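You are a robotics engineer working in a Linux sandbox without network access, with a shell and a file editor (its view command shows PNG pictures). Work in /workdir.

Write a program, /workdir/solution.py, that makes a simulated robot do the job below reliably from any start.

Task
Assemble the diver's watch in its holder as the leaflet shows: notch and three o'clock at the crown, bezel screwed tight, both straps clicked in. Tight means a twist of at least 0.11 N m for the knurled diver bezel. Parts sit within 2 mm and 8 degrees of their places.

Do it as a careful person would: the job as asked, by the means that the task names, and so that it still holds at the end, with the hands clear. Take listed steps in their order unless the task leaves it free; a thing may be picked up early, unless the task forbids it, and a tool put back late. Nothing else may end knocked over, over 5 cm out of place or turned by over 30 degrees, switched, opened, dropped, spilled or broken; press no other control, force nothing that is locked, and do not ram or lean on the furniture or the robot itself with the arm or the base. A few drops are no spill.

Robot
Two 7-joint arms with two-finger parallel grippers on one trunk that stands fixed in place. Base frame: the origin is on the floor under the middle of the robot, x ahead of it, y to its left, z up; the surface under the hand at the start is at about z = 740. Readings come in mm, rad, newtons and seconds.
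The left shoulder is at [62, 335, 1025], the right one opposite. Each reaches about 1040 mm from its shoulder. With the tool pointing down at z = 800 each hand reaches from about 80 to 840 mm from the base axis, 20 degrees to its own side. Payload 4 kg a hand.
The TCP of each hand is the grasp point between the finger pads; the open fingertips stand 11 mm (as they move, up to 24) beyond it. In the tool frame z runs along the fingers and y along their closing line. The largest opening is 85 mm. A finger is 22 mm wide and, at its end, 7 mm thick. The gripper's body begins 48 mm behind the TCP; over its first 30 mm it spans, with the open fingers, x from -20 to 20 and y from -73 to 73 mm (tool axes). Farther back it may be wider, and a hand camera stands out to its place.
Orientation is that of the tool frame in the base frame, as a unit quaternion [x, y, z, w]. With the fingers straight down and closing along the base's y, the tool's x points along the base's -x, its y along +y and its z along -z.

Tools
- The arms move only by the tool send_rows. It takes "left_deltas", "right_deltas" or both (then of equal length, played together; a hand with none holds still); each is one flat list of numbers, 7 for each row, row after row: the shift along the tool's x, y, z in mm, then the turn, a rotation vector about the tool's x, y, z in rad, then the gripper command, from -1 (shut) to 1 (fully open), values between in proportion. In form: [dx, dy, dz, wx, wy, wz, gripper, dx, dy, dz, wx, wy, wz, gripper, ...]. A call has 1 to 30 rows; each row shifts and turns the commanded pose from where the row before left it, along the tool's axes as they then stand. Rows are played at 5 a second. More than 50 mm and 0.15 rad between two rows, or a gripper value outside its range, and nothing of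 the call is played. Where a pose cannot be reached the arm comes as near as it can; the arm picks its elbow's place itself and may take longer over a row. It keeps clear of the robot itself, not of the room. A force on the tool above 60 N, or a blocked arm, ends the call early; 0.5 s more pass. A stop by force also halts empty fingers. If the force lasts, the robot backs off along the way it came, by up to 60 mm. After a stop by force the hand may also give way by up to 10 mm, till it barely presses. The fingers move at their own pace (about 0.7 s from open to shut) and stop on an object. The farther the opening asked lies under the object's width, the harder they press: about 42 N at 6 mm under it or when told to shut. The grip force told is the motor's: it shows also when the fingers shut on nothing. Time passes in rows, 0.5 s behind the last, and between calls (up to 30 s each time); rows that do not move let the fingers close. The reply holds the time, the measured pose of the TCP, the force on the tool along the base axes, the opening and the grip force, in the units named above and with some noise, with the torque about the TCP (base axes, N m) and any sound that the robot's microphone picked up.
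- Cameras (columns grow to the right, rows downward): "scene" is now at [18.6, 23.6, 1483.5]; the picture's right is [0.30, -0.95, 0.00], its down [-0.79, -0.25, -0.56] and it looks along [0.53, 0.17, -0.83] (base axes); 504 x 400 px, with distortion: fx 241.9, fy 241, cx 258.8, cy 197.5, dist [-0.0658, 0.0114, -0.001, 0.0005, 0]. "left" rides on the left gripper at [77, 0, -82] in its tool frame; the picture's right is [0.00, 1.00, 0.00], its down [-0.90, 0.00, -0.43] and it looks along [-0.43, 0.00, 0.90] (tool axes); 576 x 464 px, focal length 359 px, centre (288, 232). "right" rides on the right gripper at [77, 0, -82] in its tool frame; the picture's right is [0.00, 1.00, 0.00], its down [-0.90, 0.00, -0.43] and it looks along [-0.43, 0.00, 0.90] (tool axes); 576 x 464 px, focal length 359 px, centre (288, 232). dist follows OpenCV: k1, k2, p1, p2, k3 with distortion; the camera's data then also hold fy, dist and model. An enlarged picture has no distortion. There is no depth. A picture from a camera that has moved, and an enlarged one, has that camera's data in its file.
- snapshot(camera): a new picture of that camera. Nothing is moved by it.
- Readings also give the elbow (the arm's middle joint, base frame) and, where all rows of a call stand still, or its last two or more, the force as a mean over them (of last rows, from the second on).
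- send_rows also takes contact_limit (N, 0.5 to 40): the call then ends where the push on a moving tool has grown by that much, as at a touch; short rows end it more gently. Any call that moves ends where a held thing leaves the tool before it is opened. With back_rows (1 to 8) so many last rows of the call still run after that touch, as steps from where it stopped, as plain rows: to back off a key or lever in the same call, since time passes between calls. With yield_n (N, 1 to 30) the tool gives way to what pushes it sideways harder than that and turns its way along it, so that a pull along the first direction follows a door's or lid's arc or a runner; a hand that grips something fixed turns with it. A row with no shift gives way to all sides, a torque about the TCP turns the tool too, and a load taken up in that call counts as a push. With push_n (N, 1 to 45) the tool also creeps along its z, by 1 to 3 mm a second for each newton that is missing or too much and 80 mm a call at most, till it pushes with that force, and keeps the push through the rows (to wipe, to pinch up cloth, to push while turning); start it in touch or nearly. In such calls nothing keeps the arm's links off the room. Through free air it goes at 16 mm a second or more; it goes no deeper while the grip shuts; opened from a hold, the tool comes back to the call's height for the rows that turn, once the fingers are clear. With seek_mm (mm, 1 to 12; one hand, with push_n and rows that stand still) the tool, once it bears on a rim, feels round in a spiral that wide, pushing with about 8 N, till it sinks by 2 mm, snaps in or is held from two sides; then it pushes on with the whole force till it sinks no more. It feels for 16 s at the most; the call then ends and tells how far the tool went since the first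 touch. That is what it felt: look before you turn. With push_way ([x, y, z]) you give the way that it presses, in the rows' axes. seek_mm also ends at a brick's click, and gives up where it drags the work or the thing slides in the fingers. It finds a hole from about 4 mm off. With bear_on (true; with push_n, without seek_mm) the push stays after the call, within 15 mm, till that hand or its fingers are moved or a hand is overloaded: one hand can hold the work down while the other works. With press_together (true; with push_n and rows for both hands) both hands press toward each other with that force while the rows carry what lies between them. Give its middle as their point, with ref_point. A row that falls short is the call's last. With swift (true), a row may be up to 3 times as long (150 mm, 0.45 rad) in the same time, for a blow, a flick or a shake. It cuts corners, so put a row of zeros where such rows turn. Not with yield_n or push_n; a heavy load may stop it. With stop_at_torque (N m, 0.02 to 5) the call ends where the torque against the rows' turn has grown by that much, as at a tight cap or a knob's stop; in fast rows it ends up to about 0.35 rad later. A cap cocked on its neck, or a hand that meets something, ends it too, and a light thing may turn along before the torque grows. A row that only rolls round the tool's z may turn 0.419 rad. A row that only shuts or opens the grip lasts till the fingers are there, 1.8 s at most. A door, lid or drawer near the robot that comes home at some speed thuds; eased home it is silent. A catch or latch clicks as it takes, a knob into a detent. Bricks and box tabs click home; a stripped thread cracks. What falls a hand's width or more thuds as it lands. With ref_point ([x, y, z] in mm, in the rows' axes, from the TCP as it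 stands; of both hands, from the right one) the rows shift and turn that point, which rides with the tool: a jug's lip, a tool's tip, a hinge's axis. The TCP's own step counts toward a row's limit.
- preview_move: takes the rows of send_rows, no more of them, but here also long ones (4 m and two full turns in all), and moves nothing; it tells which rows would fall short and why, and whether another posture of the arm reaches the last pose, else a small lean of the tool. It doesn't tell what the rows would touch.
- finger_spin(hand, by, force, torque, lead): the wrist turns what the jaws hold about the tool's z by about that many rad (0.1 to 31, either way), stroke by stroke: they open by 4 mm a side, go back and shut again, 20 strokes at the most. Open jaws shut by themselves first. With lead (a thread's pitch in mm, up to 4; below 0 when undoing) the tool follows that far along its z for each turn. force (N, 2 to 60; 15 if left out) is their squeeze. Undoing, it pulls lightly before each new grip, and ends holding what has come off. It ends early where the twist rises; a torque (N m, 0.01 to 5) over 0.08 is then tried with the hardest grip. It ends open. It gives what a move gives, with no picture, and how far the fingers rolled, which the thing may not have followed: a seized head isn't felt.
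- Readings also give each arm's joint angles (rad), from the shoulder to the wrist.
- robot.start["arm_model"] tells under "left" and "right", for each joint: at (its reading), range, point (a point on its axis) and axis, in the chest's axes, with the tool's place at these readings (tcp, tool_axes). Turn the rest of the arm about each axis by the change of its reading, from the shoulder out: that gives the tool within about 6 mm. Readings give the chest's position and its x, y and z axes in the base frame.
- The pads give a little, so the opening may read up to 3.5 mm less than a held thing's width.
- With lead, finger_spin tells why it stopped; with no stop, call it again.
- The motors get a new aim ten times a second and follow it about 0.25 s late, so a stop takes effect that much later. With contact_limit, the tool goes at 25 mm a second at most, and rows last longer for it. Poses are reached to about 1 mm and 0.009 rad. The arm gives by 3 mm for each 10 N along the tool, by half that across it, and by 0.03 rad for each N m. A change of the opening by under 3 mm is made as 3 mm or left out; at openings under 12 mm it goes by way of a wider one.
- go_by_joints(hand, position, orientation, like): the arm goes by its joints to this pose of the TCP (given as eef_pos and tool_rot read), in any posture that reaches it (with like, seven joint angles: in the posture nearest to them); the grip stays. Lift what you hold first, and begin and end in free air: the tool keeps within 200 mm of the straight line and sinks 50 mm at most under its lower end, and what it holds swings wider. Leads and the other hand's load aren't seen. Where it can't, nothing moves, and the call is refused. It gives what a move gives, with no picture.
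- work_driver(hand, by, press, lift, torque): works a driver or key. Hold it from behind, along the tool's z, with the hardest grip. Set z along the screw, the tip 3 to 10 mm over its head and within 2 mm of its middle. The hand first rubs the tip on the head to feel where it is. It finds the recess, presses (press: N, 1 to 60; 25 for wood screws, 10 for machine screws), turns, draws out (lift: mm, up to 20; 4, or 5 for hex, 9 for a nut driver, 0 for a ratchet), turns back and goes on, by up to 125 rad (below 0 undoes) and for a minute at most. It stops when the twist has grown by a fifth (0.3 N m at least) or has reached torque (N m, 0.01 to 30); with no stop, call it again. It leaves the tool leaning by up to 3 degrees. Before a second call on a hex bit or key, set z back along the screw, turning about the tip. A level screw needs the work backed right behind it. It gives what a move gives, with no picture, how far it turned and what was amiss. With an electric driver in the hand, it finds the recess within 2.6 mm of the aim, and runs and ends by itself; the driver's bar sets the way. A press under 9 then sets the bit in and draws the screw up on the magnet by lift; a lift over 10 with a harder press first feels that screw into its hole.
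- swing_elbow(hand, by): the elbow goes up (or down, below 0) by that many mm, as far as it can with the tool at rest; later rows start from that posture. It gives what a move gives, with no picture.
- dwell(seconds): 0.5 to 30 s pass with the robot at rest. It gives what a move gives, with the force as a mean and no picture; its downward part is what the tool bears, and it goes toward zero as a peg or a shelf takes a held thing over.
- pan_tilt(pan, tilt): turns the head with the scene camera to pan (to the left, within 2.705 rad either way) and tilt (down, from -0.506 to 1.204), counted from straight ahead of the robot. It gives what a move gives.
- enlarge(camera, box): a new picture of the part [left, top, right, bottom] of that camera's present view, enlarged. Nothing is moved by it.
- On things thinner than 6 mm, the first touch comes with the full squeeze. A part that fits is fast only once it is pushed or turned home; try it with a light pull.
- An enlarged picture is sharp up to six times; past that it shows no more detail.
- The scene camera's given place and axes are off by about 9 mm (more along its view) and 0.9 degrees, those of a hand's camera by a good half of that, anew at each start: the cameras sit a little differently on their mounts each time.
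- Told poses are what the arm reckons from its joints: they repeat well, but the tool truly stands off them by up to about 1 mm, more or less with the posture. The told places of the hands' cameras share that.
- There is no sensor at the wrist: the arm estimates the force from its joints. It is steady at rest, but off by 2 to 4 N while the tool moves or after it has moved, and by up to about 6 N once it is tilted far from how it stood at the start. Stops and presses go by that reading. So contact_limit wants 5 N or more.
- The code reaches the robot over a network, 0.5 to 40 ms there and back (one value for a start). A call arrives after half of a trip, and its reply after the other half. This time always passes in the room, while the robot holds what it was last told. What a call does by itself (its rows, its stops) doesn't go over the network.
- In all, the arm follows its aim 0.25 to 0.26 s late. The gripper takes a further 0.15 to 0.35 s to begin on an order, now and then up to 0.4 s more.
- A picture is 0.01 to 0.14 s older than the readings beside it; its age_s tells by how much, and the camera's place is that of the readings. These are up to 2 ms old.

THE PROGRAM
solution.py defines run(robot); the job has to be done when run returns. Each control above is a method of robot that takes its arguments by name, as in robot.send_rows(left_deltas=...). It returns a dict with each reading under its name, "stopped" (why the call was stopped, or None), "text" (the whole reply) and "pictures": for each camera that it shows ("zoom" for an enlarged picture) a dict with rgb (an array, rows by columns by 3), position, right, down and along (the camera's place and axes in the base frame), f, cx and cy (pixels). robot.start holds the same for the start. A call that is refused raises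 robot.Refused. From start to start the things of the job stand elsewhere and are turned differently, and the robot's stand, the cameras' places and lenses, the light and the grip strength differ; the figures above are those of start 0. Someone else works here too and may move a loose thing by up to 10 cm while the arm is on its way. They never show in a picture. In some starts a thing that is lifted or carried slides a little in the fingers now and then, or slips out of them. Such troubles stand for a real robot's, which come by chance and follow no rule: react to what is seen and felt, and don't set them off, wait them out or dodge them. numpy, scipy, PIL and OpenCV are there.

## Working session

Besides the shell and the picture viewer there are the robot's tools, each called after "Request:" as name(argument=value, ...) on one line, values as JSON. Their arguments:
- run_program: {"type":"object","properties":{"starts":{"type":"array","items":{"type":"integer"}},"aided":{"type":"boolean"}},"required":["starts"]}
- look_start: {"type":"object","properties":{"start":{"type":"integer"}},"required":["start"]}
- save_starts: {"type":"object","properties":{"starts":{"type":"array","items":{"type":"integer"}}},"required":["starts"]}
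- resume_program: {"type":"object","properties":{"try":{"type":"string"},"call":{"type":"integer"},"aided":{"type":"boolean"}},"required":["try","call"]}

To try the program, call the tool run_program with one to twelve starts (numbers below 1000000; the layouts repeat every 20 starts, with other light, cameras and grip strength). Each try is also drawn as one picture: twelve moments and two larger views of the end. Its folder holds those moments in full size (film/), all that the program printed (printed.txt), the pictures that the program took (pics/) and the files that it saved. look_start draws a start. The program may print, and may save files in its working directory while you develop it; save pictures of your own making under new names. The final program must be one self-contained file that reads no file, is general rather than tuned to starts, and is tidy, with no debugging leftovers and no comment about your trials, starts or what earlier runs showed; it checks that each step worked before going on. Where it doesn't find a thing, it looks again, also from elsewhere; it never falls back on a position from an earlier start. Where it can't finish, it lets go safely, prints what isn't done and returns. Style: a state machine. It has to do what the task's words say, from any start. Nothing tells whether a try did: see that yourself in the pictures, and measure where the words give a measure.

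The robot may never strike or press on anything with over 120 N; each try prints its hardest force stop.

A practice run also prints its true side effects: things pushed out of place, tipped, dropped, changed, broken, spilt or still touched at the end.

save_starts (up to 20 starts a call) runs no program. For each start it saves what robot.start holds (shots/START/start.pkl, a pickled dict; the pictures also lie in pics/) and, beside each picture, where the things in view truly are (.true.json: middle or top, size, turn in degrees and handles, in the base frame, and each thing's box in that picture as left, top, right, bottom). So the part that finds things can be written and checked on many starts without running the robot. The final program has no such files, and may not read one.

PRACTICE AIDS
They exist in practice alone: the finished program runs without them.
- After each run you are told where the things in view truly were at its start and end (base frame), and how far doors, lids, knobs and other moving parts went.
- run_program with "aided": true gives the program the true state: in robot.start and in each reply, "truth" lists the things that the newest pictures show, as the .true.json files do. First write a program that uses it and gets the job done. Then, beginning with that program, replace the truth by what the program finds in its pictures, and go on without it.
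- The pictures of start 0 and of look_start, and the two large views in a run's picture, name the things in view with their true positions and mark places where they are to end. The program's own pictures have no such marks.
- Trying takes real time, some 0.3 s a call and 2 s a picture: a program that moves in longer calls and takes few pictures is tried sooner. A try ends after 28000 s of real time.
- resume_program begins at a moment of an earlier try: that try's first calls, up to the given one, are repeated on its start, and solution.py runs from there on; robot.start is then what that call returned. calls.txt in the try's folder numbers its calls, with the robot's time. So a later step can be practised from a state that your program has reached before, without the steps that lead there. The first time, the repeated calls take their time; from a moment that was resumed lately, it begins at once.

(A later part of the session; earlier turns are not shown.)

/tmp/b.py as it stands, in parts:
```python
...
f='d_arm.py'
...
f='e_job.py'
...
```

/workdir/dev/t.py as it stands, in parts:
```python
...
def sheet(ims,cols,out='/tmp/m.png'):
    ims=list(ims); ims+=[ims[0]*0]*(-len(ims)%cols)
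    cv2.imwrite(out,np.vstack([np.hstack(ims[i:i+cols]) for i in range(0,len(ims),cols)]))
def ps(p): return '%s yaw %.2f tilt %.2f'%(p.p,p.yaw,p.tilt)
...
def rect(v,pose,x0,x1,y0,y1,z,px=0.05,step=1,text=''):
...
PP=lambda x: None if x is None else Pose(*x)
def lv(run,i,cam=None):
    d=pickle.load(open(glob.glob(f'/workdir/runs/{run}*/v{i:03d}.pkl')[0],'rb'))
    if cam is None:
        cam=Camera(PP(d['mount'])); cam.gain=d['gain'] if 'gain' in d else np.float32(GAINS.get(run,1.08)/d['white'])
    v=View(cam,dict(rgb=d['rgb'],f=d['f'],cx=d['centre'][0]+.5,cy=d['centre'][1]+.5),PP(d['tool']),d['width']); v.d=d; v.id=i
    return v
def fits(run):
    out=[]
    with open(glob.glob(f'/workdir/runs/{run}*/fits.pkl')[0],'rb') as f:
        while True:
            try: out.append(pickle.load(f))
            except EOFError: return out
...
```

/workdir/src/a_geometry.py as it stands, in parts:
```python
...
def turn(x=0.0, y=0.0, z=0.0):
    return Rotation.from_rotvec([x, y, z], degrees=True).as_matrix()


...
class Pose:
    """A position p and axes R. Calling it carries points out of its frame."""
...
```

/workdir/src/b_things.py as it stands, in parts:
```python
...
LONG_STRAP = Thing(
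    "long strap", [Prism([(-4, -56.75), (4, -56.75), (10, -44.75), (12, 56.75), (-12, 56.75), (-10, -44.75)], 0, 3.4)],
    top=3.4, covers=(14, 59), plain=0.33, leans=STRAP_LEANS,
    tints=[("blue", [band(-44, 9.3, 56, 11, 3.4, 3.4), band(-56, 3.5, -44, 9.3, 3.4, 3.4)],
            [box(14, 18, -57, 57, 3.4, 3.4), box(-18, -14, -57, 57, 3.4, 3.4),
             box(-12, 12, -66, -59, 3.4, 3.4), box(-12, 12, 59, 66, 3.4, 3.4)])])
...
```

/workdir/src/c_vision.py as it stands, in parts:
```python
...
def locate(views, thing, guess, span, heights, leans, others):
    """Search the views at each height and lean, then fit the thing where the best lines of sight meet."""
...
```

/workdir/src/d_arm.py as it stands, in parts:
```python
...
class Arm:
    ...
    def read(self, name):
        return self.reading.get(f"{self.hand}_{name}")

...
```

View /tmp/m.png

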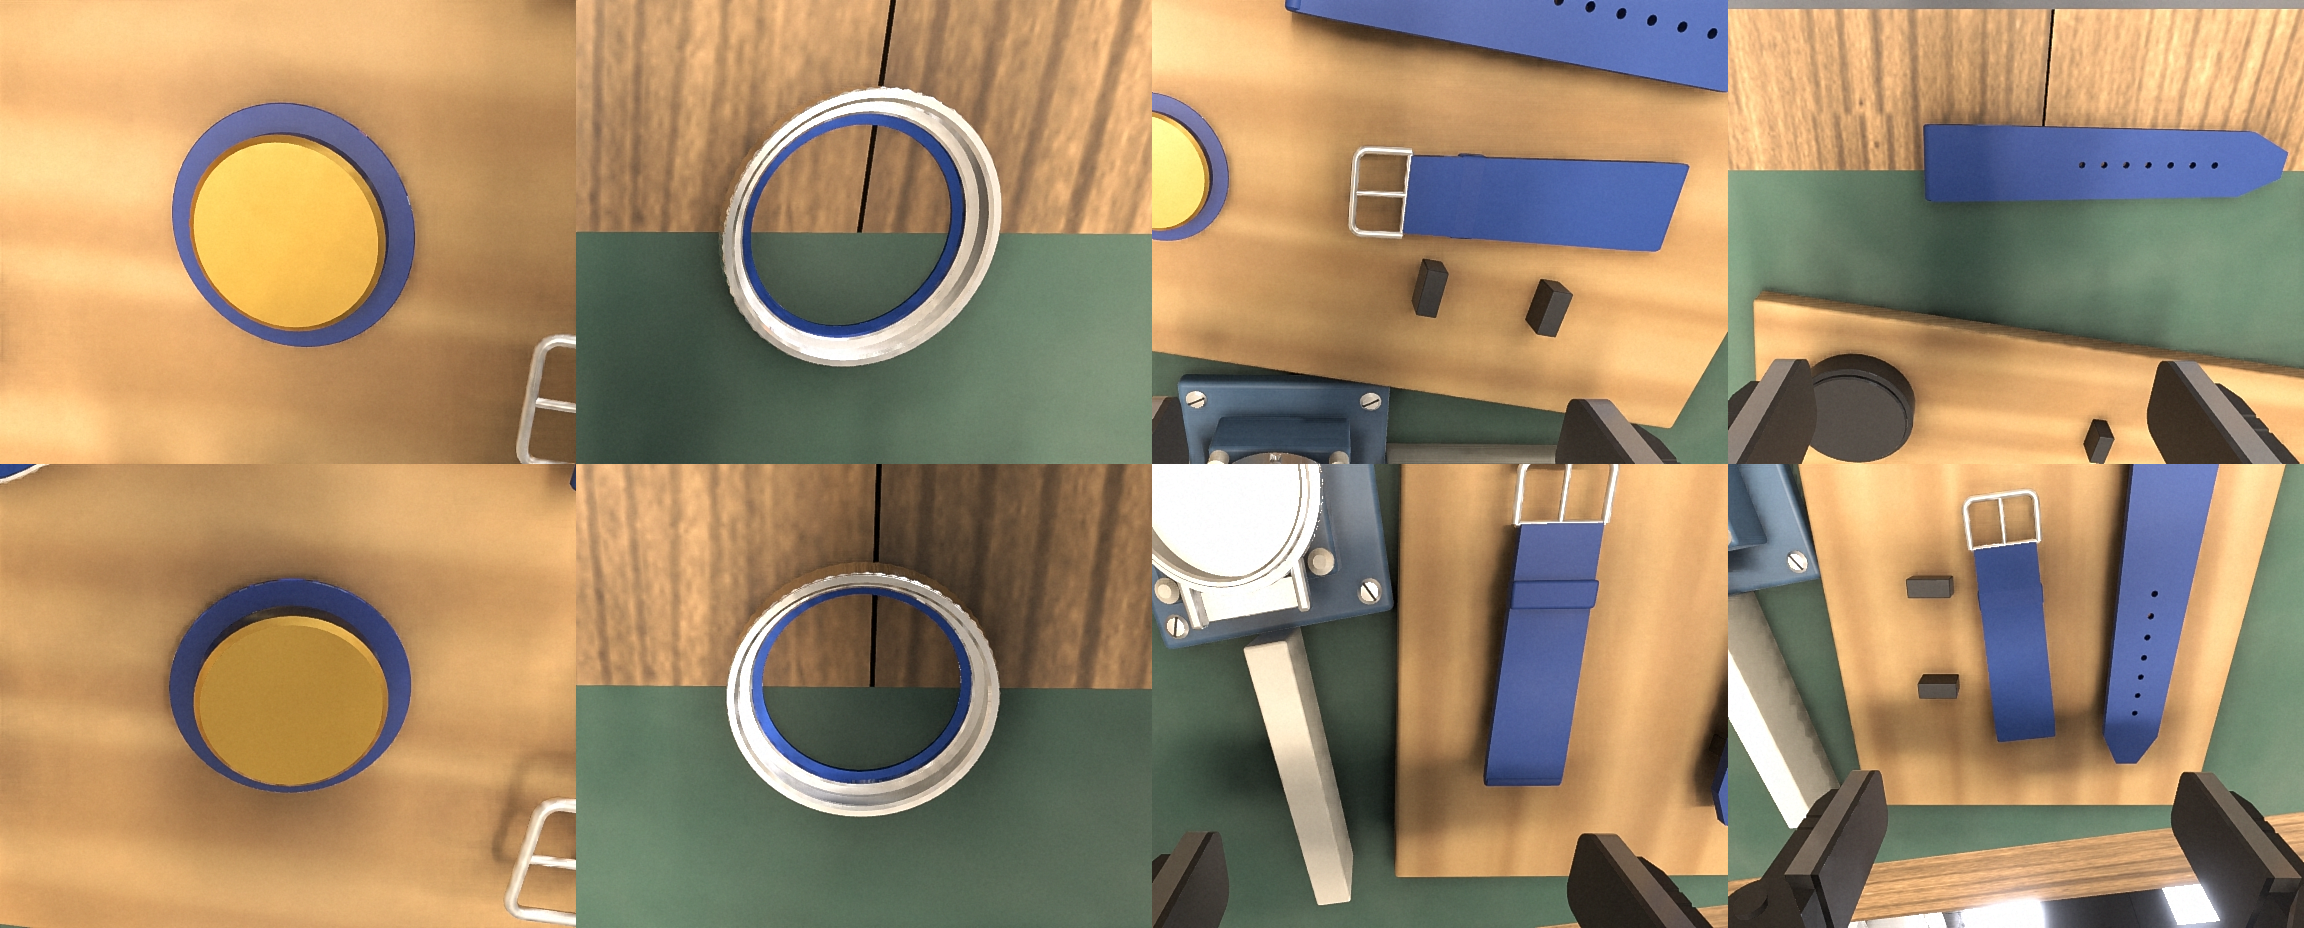

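```bash
cd /workdir; cat > /tmp/a.py <<'E'
exec(open('/workdir/dev/t.py').read())
ims=[]
for run in ('054_start0','046_start9','046_start76','046_start59'):
    F=[f for f in fits(run) if f[0]=='long strap' and f[8]=='FIND'][0]
    for i in F[1]: ims.append(rect(lv(run,i),PP(F[2]),-15,15,42,62,3.4,0.08,text=run))
vs=[lv('054_start0',i) for i in (15,16)]
import re
T=vs[0].d['truth']['long diver strap']; print(T)
for yaw in (T[1],T[1]+180):
    p,m=locate(vs,LONG_STRAP,Pose(T[0],turn(z=yaw)),20,[740],[(0,0)],[]); print(ps(p),m)
    if m>.3: q=p
for v in vs: ims.append(rect(v,q,-15,15,42,62,3.4,0.08,text='flipped'))
sheet(ims,4)
E
python3 /tmp/a.py
```

```text
([456.0, 10.0, 761.0], -99.0, 0, [759.0, 763.0])
[456.  10. 761.] yaw -99.00 tilt 0.00 0.0
[456.  10. 761.] yaw 81.00 tilt 0.00 0.0Traceback (most recent call last):
  File "/tmp/a.py", line 12, in <module>
    for v in vs: ims.append(rect(v,q,-15,15,42,62,3.4,0.08,text='flipped'))
                                   ^
NameError: name 'q' is not defined
```

View /tmp/m.png

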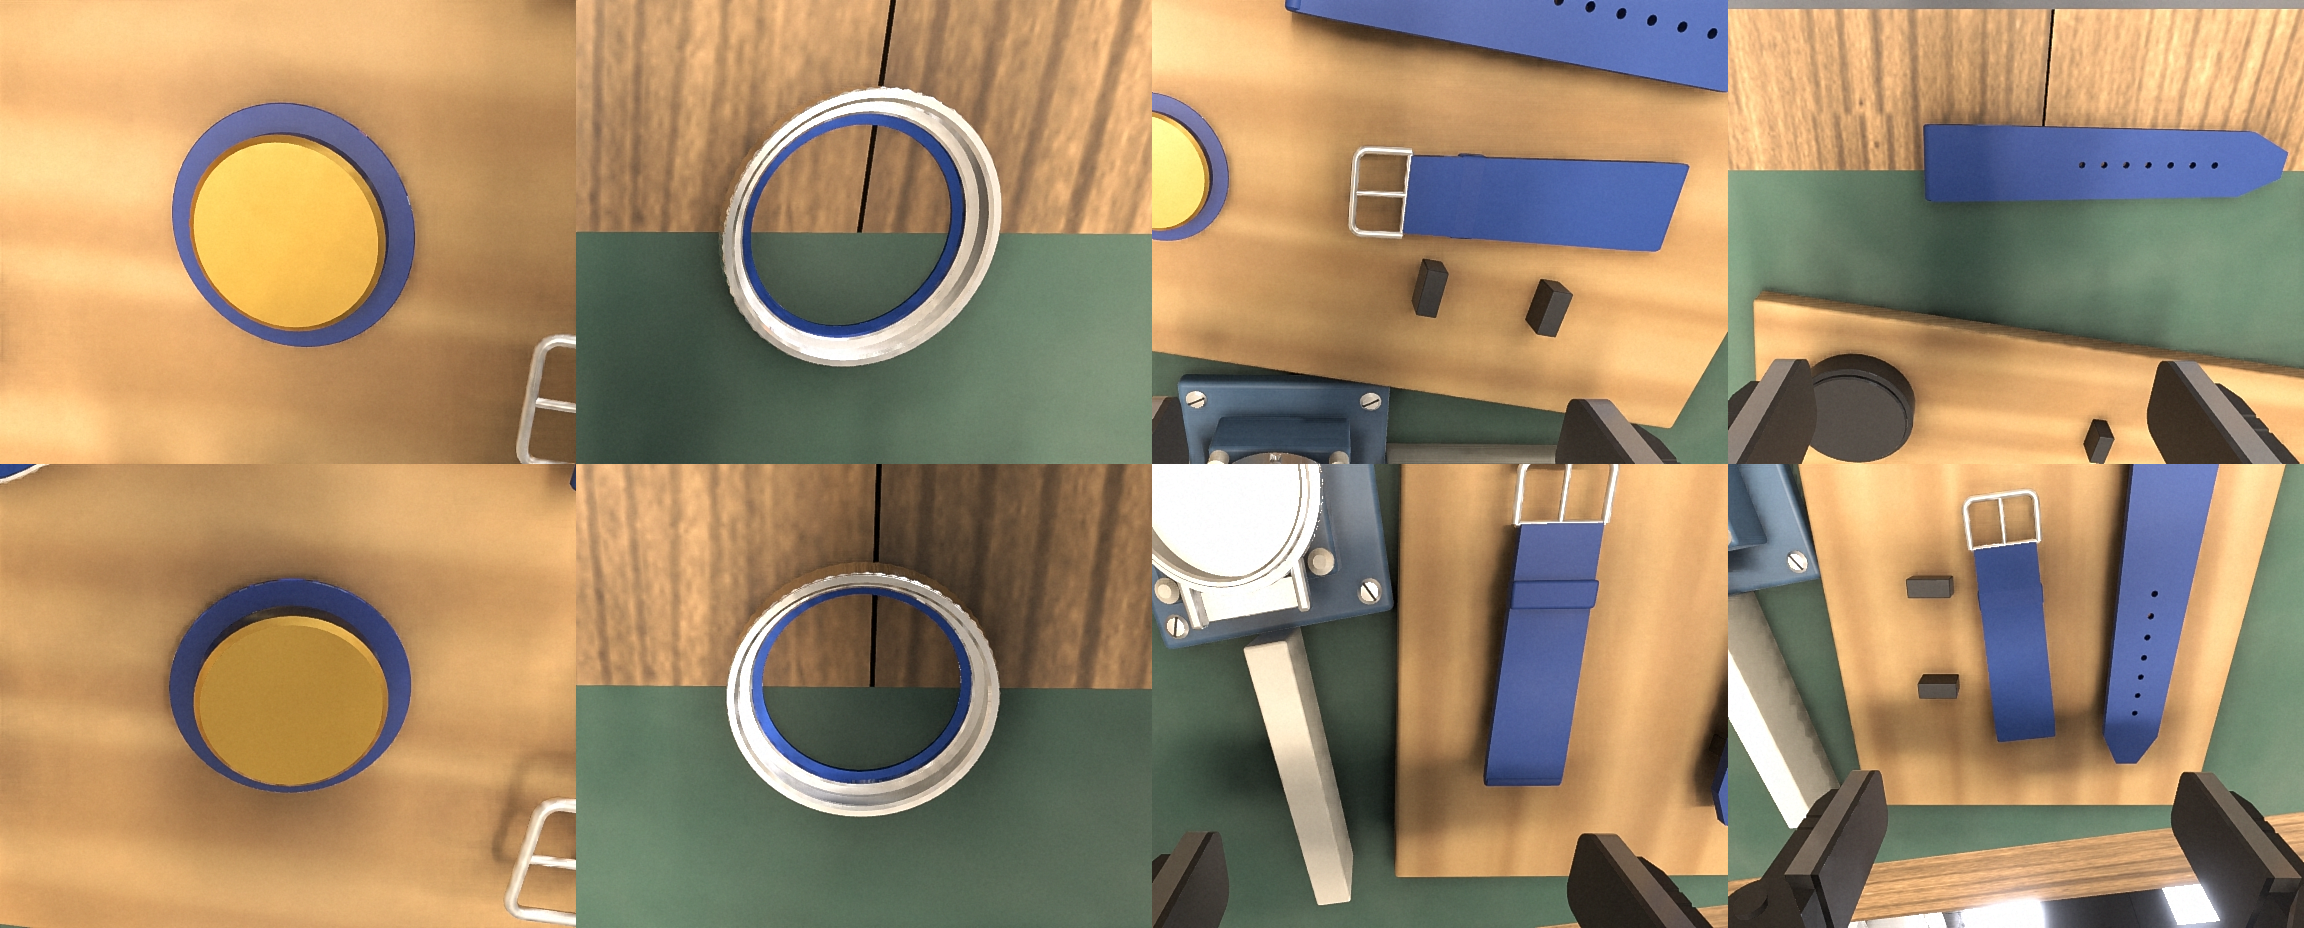

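```bash
cd /workdir; wc -l src/*.py; cat src/a_geometry.py src/b_things.py
```

```text
  205 src/a_geometry.py
  151 src/b_things.py
  368 src/c_vision.py
  229 src/d_arm.py
  752 src/e_job.py
  132 src/z_debug.py
 1837 total
"""Assemble the diver's watch in its holder, with the left arm and its hand camera.

Lengths are in mm and angles in degrees. A part's own frame has its origin under
the part, x towards the crown, y towards twelve o'clock and z up.
"""
import itertools
import math
from collections import Counter
from dataclasses import dataclass, field, replace
from enum import Enum, auto
from functools import cached_property

import cv2
import numpy as np
from scipy.ndimage import gaussian_filter1d
from scipy.optimize import least_squares
from scipy.spatial.distance import cdist
from scipy.spatial.transform import Rotation

UP = np.array([0.0, 0.0, 1.0])
TABLE_Z = 740.0


# ---------------------------------------------------------------- geometry

def turn(x=0.0, y=0.0, z=0.0):
    return Rotation.from_rotvec([x, y, z], degrees=True).as_matrix()


def wrap(angle, period=360.0):
    return (angle + period / 2) % period - period / 2


def unit(vectors):
    return vectors / (np.linalg.norm(vectors, axis=-1, keepdims=True) + 1e-12)


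class Pose:
    """A position p and axes R. Calling it carries points out of its frame."""

    def __init__(self, p=(0, 0, 0), R=np.eye(3)):
        self.p = np.array(p, float)
        self.R = R

    def __call__(self, points):
        return np.asarray(points, float) @ self.R.T + self.p

    def __mul__(self, other):
        return Pose(self(other.p), self.R @ other.R)

    def inverse(self):
        return Pose(-self.p @ self.R, self.R.T)

    def local(self, points):
        return (np.asarray(points, float) - self.p) @ self.R

    def changed(self, by):
        """Shifted along and turned about its own axes by six numbers."""
        return self * Pose(by[:3], turn(*by[3:]))

    def shifted(self, by):
        return Pose(self.p + by, self.R)

    def facing(self, yaw):
        return self.changed([0, 0, 0, 0, 0, yaw - self.yaw])

    def level(self):
        return Pose(self.p, turn(z=self.yaw))

    @property
    def yaw(self):
        return math.degrees(math.atan2(self.R[1, 0], self.R[0, 0]))

    @property
    def tilt(self):
        return math.degrees(math.acos(min(1.0, abs(self.R[2, 2]))))

    @property
    def upturned(self):
        return self.R[2, 2] < 0


class Tube:
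    """A ring or disc that stands along z, or lies along x."""

    def __init__(self, inner, outer, low, high, at=(0, 0), lying=False):
        self.inner, self.outer, self.low, self.high = inner, outer, low, high
        self.frame = Pose((0, *at), turn(y=90)) if lying else Pose((*at, 0))
        self.lying = lying

    def contains(self, points):
        q = self.frame.local(points)
        r = np.hypot(q[..., 0], q[..., 1])
        return ((r < self.outer - 0.03) & (r > self.inner + 0.03 if self.inner else True)
                & (q[..., 2] > self.low + 0.03) & (q[..., 2] < self.high - 0.03))

    def edges(self, eye, gap):
        points, tangents = [], []
        for r in {self.inner, self.outer} - {0}:
            a = np.linspace(0, 2 * np.pi, max(12, round(2 * np.pi * r / gap)), endpoint=False)
            for z in {self.low, self.high}:
                points.append(np.c_[r * np.cos(a), r * np.sin(a), np.full_like(a, z)])
                tangents.append(np.c_[-np.sin(a), np.cos(a), 0 * a])
        e = self.frame.local(eye)
        if math.hypot(*e[:2]) > 2 * self.outer:
            z = np.arange(self.low + gap / 2, self.high, gap)
            for side in (-1, 1):
                a = math.atan2(e[1], e[0]) + side * math.acos(self.outer / math.hypot(*e[:2]))
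                points.append(np.outer(z, UP) + [self.outer * math.cos(a), self.outer * math.sin(a), 0])
                tangents.append(np.tile(UP, (len(z), 1)))
        return self.frame(np.vstack(points)), np.vstack(tangents) @ self.frame.R.T

    def face(self, gap):
        """Points spread over the top."""
        x, y = grid(-self.outer, self.outer, -self.outer, self.outer, gap)
        r = np.hypot(x, y)
        return self.frame(np.c_[x, y, np.full_like(x, self.high)][(r >= self.inner) & (r <= self.outer)])


class Prism:
    """An upright solid on a convex outline that runs anticlockwise."""

    def __init__(self, outline, low, high):
        self.corners, self.low, self.high = np.array(outline, float), low, high
        self.sides = np.roll(self.corners, -1, axis=0) - self.corners
        self.outward = unit(self.sides[:, ::-1] * [1, -1])

    def outside_by(self, points):
        x, y = np.ascontiguousarray(points[..., 0]), np.ascontiguousarray(points[..., 1])
        return np.max([(x - cx) * nx + (y - cy) * ny for (cx, cy), (nx, ny) in zip(self.corners, self.outward)], axis=0)

    def contains(self, points):
        z = points[..., 2]
        return (self.outside_by(points) < -0.03) & (z > self.low + 0.03) & (z < self.high - 0.03)

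    def edges(self, eye, gap):
        points, tangents = [], []
        for corner, side in zip(self.corners, self.sides):
            n = round(np.linalg.norm(side) / gap)
            for z in {self.low, self.high}:
                points.append(np.r_[corner, z] + np.outer((np.arange(n) + 0.5) / max(n, 1), np.r_[side, 0]))
                tangents.append(np.tile(unit(np.r_[side, 0]), (n, 1)))
        return np.vstack(points), np.vstack(tangents)

    def face(self, gap):
        (x0, y0), (x1, y1) = self.corners.min(0), self.corners.max(0)
        x, y = grid(x0, x1, y0, y1, gap)
        points = np.c_[x, y, np.full_like(x, self.high)]
        return points[self.outside_by(points) <= 0]


def grid(x0, x1, y0, y1, gap):
    def middles(a, b):
        n = max(1, round((b - a) / gap))
        return a + (np.arange(n) + 0.5) * (b - a) / n
    return [g.ravel() for g in np.meshgrid(middles(x0, x1), middles(y0, y1))]


def box(x0, x1, y0, y1, low, high):
    return Prism([(x0, y0), (x1, y0), (x1, y1), (x0, y1)], low, high)


def line(start, end, z):
    return Prism([start, end], z, z)


def band(y0, half0, y1, half1, low, high):
    """A piece of strap from y0 to y1, with its half widths there."""
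    return Prism([(-half0, y0), (half0, y0), (half1, y1), (-half1, y1)], low, high)


def stripe(bearing, r0, r1, width, z):
    """A flat radial mark, its bearing counted clockwise from twelve o'clock."""
    corners = box(-width / 2, width / 2, r0, r1, z, z).corners
    return Prism(corners @ turn(z=-bearing)[:2, :2].T, z, z)


def corners(x, y):
    return [(x, y), (-x, y), (-x, -y), (x, -y)]


def faces(solids, gap):
    return np.vstack([solid.face(gap) for solid in solids])


class Relief:
    """How high the bodies, each (solids, pose), stand over every square millimetre round a point."""

    SPAN = 400

    def __init__(self, middle, bodies):
        self.corner = middle[:2] - self.SPAN
        self.heights = np.full((2 * self.SPAN, 2 * self.SPAN), TABLE_Z)
        for solids, pose in bodies:
            points = pose(faces(solids, 0.6))
            np.maximum.at(self.heights, self.cells(points), points[:, 2])

    def cells(self, points):
        cells = np.clip(points[..., :2] - self.corner, 0, 2 * self.SPAN - 1).astype(int)
        return cells[..., 0], cells[..., 1]

    def under(self, points):
        return self.heights[self.cells(points)]


# ---------------------------------------------------------------- the things

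@dataclass(eq=False)
class Thing:
    name: str
    solids: list
    top: float                                   # height of the face seen from above
    covers: tuple                                # half its extent along x and y
    plain: float                                 # score above which a match is taken seriously
    tints: list                                  # (colour, where it is, where it is not)
    key: list = field(default_factory=list)      # edges that tell how a round body is turned
    blank: list = field(default_factory=list)    # edges that are missing at its key
    leans: list = field(default_factory=list)    # how it may be rolled and pitched where it has fallen
    sure: float = 0.25                           # share of its edges that a true fit meets at the least
    round: bool = False
    clear: bool = False

    @property
    def reach(self):
        return max(self.covers)

    @property
    def height(self):
        return max(solid.high for solid in self.solids)

    def doubt(self, across, up, tilt, yaw):
        """Doubts for a fit. A turn that leaves the thing looking the same is not fitted."""
        lying = all(getattr(solid, "lying", False) for solid in self.solids)
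        return across, across, up, 0.01 if lying else tilt, tilt, 0.01 if self.round and not self.key else yaw


def flat_ring(inner, outer, z):
    return [Tube(inner, outer, z, z)]


def tipped(tilt, ways):
    return [(tilt * math.cos(way), tilt * math.sin(way)) for way in np.arange(ways) * 2 * np.pi / ways]


ROUND_LEANS = tipped(12, 6) + tipped(24, 12) + tipped(36, 12)
STRAP_LEANS = [(0, -28), (0, 28), *itertools.product((-8, 8), (-20, 0, 20))]

RAILS = [box(-5.9, 5.9, 36, 97, -24, 1.6), box(-5.9, 5.9, -122, -36, -24, 1.6)]
PINS = corners(19.4, 18.95)
SCREWS = corners(29.5, 29.5)
HOLDER = Thing(
    "holder",
    [box(-22.25, 22.25, -22.25, 22.25, -18.2, -0.2), box(-35.75, 35.75, -35.75, 35.75, -24, -17.8), *RAILS,
     *[Tube(0, radius, low, high, at) for at in PINS for radius, low, high in ((3, 0, 4.8), (1.5, 6.2, 6.2))],
     *[Tube(0, radius, z, z, at) for at in SCREWS for radius, z in ((3.65, -16.5), (2.65, -15.7))]],
    top=2, covers=(38, 60), plain=0.14, sure=0.25,
    tints=[("pale", [RAILS[0]], [box(13, 19, 42, 97, 2, 2), box(-19, -13, 42, 97, 2, 2), box(-15, 15, 103, 122, 2, 2)]),
           ("pale", [RAILS[1]], [box(13, 19, -122, -42, 2, 2), box(-19, -13, -122, -42, 2, 2)])])

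CASE = Thing(
    "case",
    [Tube(19.45, 20.6, 1.8, 10.55), Tube(20.15, 21.2, 6.7, 11.3), Tube(19.8, 23.4, 1.7, 6.7), Tube(0, 19.9, 0, 1.8),
     *[box(x - 1.27, x + 1.27, y - 6.1, y + 6.1, 1.3, 6.4) for x, y in corners(13.84, 23.1)],
     box(-12.7, 12.7, 20, 28.8, 1, 1.85), box(-12.7, 12.7, -28.8, -20, 1, 1.85)],
    top=8, covers=(26, 32), plain=0.28, leans=ROUND_LEANS,
    tints=[("pale", flat_ring(0, 22, 8), [box(27, 32, -20, 20, 8, 8), box(-32, -27, -20, 20, 8, 8)])],
    key=[line((x + side, y - 4), (x + side, y + 4), 6.4) for x, y in corners(13.84, 25) for side in (-1.27, 1.27)])

RING = Thing(
    "casing ring", [Tube(15.1, 19, 0, 5.25)],
    top=5.25, covers=(21, 21), plain=0.35, leans=ROUND_LEANS, round=True,
    tints=[("pale", flat_ring(15.6, 18.5, 5.25), flat_ring(0, 10, 5.25) + flat_ring(22, 25, 5.25))],
    key=[line((14.8, y), (18.7, y), 5.25) for y in (-3.35, 3.35)],
    blank=[line((x, -2.5), (x, 2.5), 5.25) for x in (15, 18.9)])

MOVEMENT = Thing(
    "movement", [Tube(0, 19, 4.7, 5.5), Tube(0, 14.5, 0, 4.7)],
    top=5.5, covers=(21, 21), plain=0.22, leans=ROUND_LEANS, round=True,
    tints=[("blue", flat_ring(0, 18.5, 5.5), flat_ring(20.5, 23, 5.5))],
    key=[Prism([(0, 13.7), (1.75, 16.85), (-1.75, 16.85)], 5.5, 5.5),
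         *[stripe(30 * hour, 14.55, 16.85, 0.62, 5.5) for hour in range(1, 12)]],
    blank=[stripe(0, 15.2, 16.6, 0.62, 5.5)])

CROWN = Thing(
    "crown", [Tube(0, radius, x0, x1, (0, 4.4), lying=True)
              for radius, x0, x1 in ((4.25, 4.6, 9.7), (3.35, 9.2, 10.9), (0.65, -10.4, 5))],
    top=5, covers=(12, 6), plain=0.1, leans=[(0, -13), (0, 15), (0, 30)], sure=0.22,
    tints=[("pale", [box(5, 10.3, -3.5, 3.5, 6, 6)],
            [box(13, 16, -7, 7, 5, 5), box(3, 13, 6.5, 9, 5, 5), box(3, 13, -9, -6.5, 5, 5)]),
           ("pale", [box(-10, 4, -0.3, 0.3, 5, 5)],
            [box(-10, 2.5, 2, 4, 5, 5), box(-10, 2.5, -4, -2, 5, 5), box(-17, -13, -2, 2, 5, 5)])])

DIAL_RING = Thing(
    "dial ring", [Tube(17.1, 18.95, 0, 2)],
    top=2, covers=(21, 21), plain=0.25, leans=ROUND_LEANS, round=True,
    tints=[("orange", flat_ring(17.3, 18.8, 2), flat_ring(12, 15, 2) + flat_ring(21, 24, 2))])

CRYSTAL = Thing(
    "crystal", [Tube(0, 19.1, 0.25, 2.65), Tube(0, 18.45, 3.3, 3.3)],
    top=3.3, covers=(21, 21), plain=0.45, leans=ROUND_LEANS, round=True, clear=True, tints=[])

BEZEL = Thing(
    "bezel", [Tube(17.85, 22.75, 6.2, 7.3), Tube(21.5, 23.45, 0, 5.7), Tube(21, 22.6, 5.2, 6.7)],
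    top=7.3, covers=(25, 25), plain=0.3, leans=ROUND_LEANS, round=True,
    tints=[("blue", flat_ring(18.3, 22.3, 7.3), flat_ring(0, 16, 7.3) + flat_ring(25, 28, 7.3))])

CLOSED_CASE = replace(CASE, solids=CASE.solids + [Tube(t.inner, t.outer, t.low + 6.9, t.high + 6.9) for t in BEZEL.solids])

SHORT_STRAP = Thing(
    "short strap", [band(-44, 12.05, 29.5, 10, 0, 3.4), box(-11, 11, 9.9, 16.9, 0, 4.3)],
    top=3.4, covers=(14, 47), plain=0.3, leans=STRAP_LEANS,
    tints=[("blue", [band(-43, 11, 29, 9.3, 3.4, 3.4)],
            [box(14, 18, -44, 30, 3.4, 3.4), box(-18, -14, -44, 30, 3.4, 3.4),
             box(-12, 12, -60, -46, 3.4, 3.4), box(-12, 12, 32, 46, 3.4, 3.4)])])

LONG_STRAP = Thing(
    "long strap", [Prism([(-4, -56.75), (4, -56.75), (10, -44.75), (12, 56.75), (-12, 56.75), (-10, -44.75)], 0, 3.4)],
    top=3.4, covers=(14, 59), plain=0.33, leans=STRAP_LEANS,
    tints=[("blue", [band(-44, 9.3, 56, 11, 3.4, 3.4), band(-56, 3.5, -44, 9.3, 3.4, 3.4)],
            [box(14, 18, -57, 57, 3.4, 3.4), box(-18, -14, -57, 57, 3.4, 3.4),
             box(-12, 12, -66, -59, 3.4, 3.4), box(-12, 12, 59, 66, 3.4, 3.4)])])


# The two boards that the parts come on: where on its board each part lies, and the stand under it.
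BOARD = [box(-75, 75, -135, 135, -19, -10)]
BOARDS = [
    {CASE: ((36, 88), [Tube(0, 17, -10, 0)]),
     RING: ((-38, 50), [Tube(0, 18, -10, 0), Tube(0, 14.5, 0, 2)]),
     MOVEMENT: ((36, -5), [Tube(0, 11, -10, 0)]),
     DIAL_RING: ((-38, -60), [stripe(bearing, -18.2, 18.2, 5, 1) for bearing in (-45, 45)]),
     CRYSTAL: ((36, -95), [Tube(0, 14, -10, 0)])},
    {CROWN: ((-42, 95), [box(-6, -2, -4, 4, -10, 6), box(4, 10, -3, 3, -10, 0)]),
     BEZEL: ((36, 95), [Tube(0, 22, -10, 0), Tube(0, 17, 0, 2)]),
     SHORT_STRAP: ((-36, -42.5), [box(-7, 7, y - 3, y + 3, -10, 0) for y in (-37, 0)]),
     LONG_STRAP: ((36, -45), [box(-7, 7, y - 3, y + 3, -10, 0) for y in (-38, 38)])}]


def tip_length(width):
    """How far the fingertips stand beyond the TCP at an opening."""
    return 57.15 * math.sqrt(1 - (width / 114.3 - 0.096) ** 2) - 33.1


def finger_ends(width, room=0.0):
    """Points in the last bit of both fingers, in the tool frame, and on their way to opening by more room."""
    x, y = grid(-12, 12, width / 2, (width + room) / 2 + 8, 1.5)
    return np.vstack([np.c_[x, side * y, np.full_like(x, tip_length(width) - back)] for side in (-1, 1) for back in (0, 6, 12, 20)])


def fingers(width):
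    """Both fingers in the tool frame, a little oversize: they hide what is behind them."""
    inner, tip = width / 2 - 0.3, tip_length(width) + 1.2
    return [solid for side in (-1, 1) for solid in (
        box(-11.6, 11.6, *sorted((side * inner, side * (inner + 8.5))), -80, tip),
        box(-15, 15, *sorted((side * (inner + 5), side * (inner + 35))), -80, tip - 30))]
```

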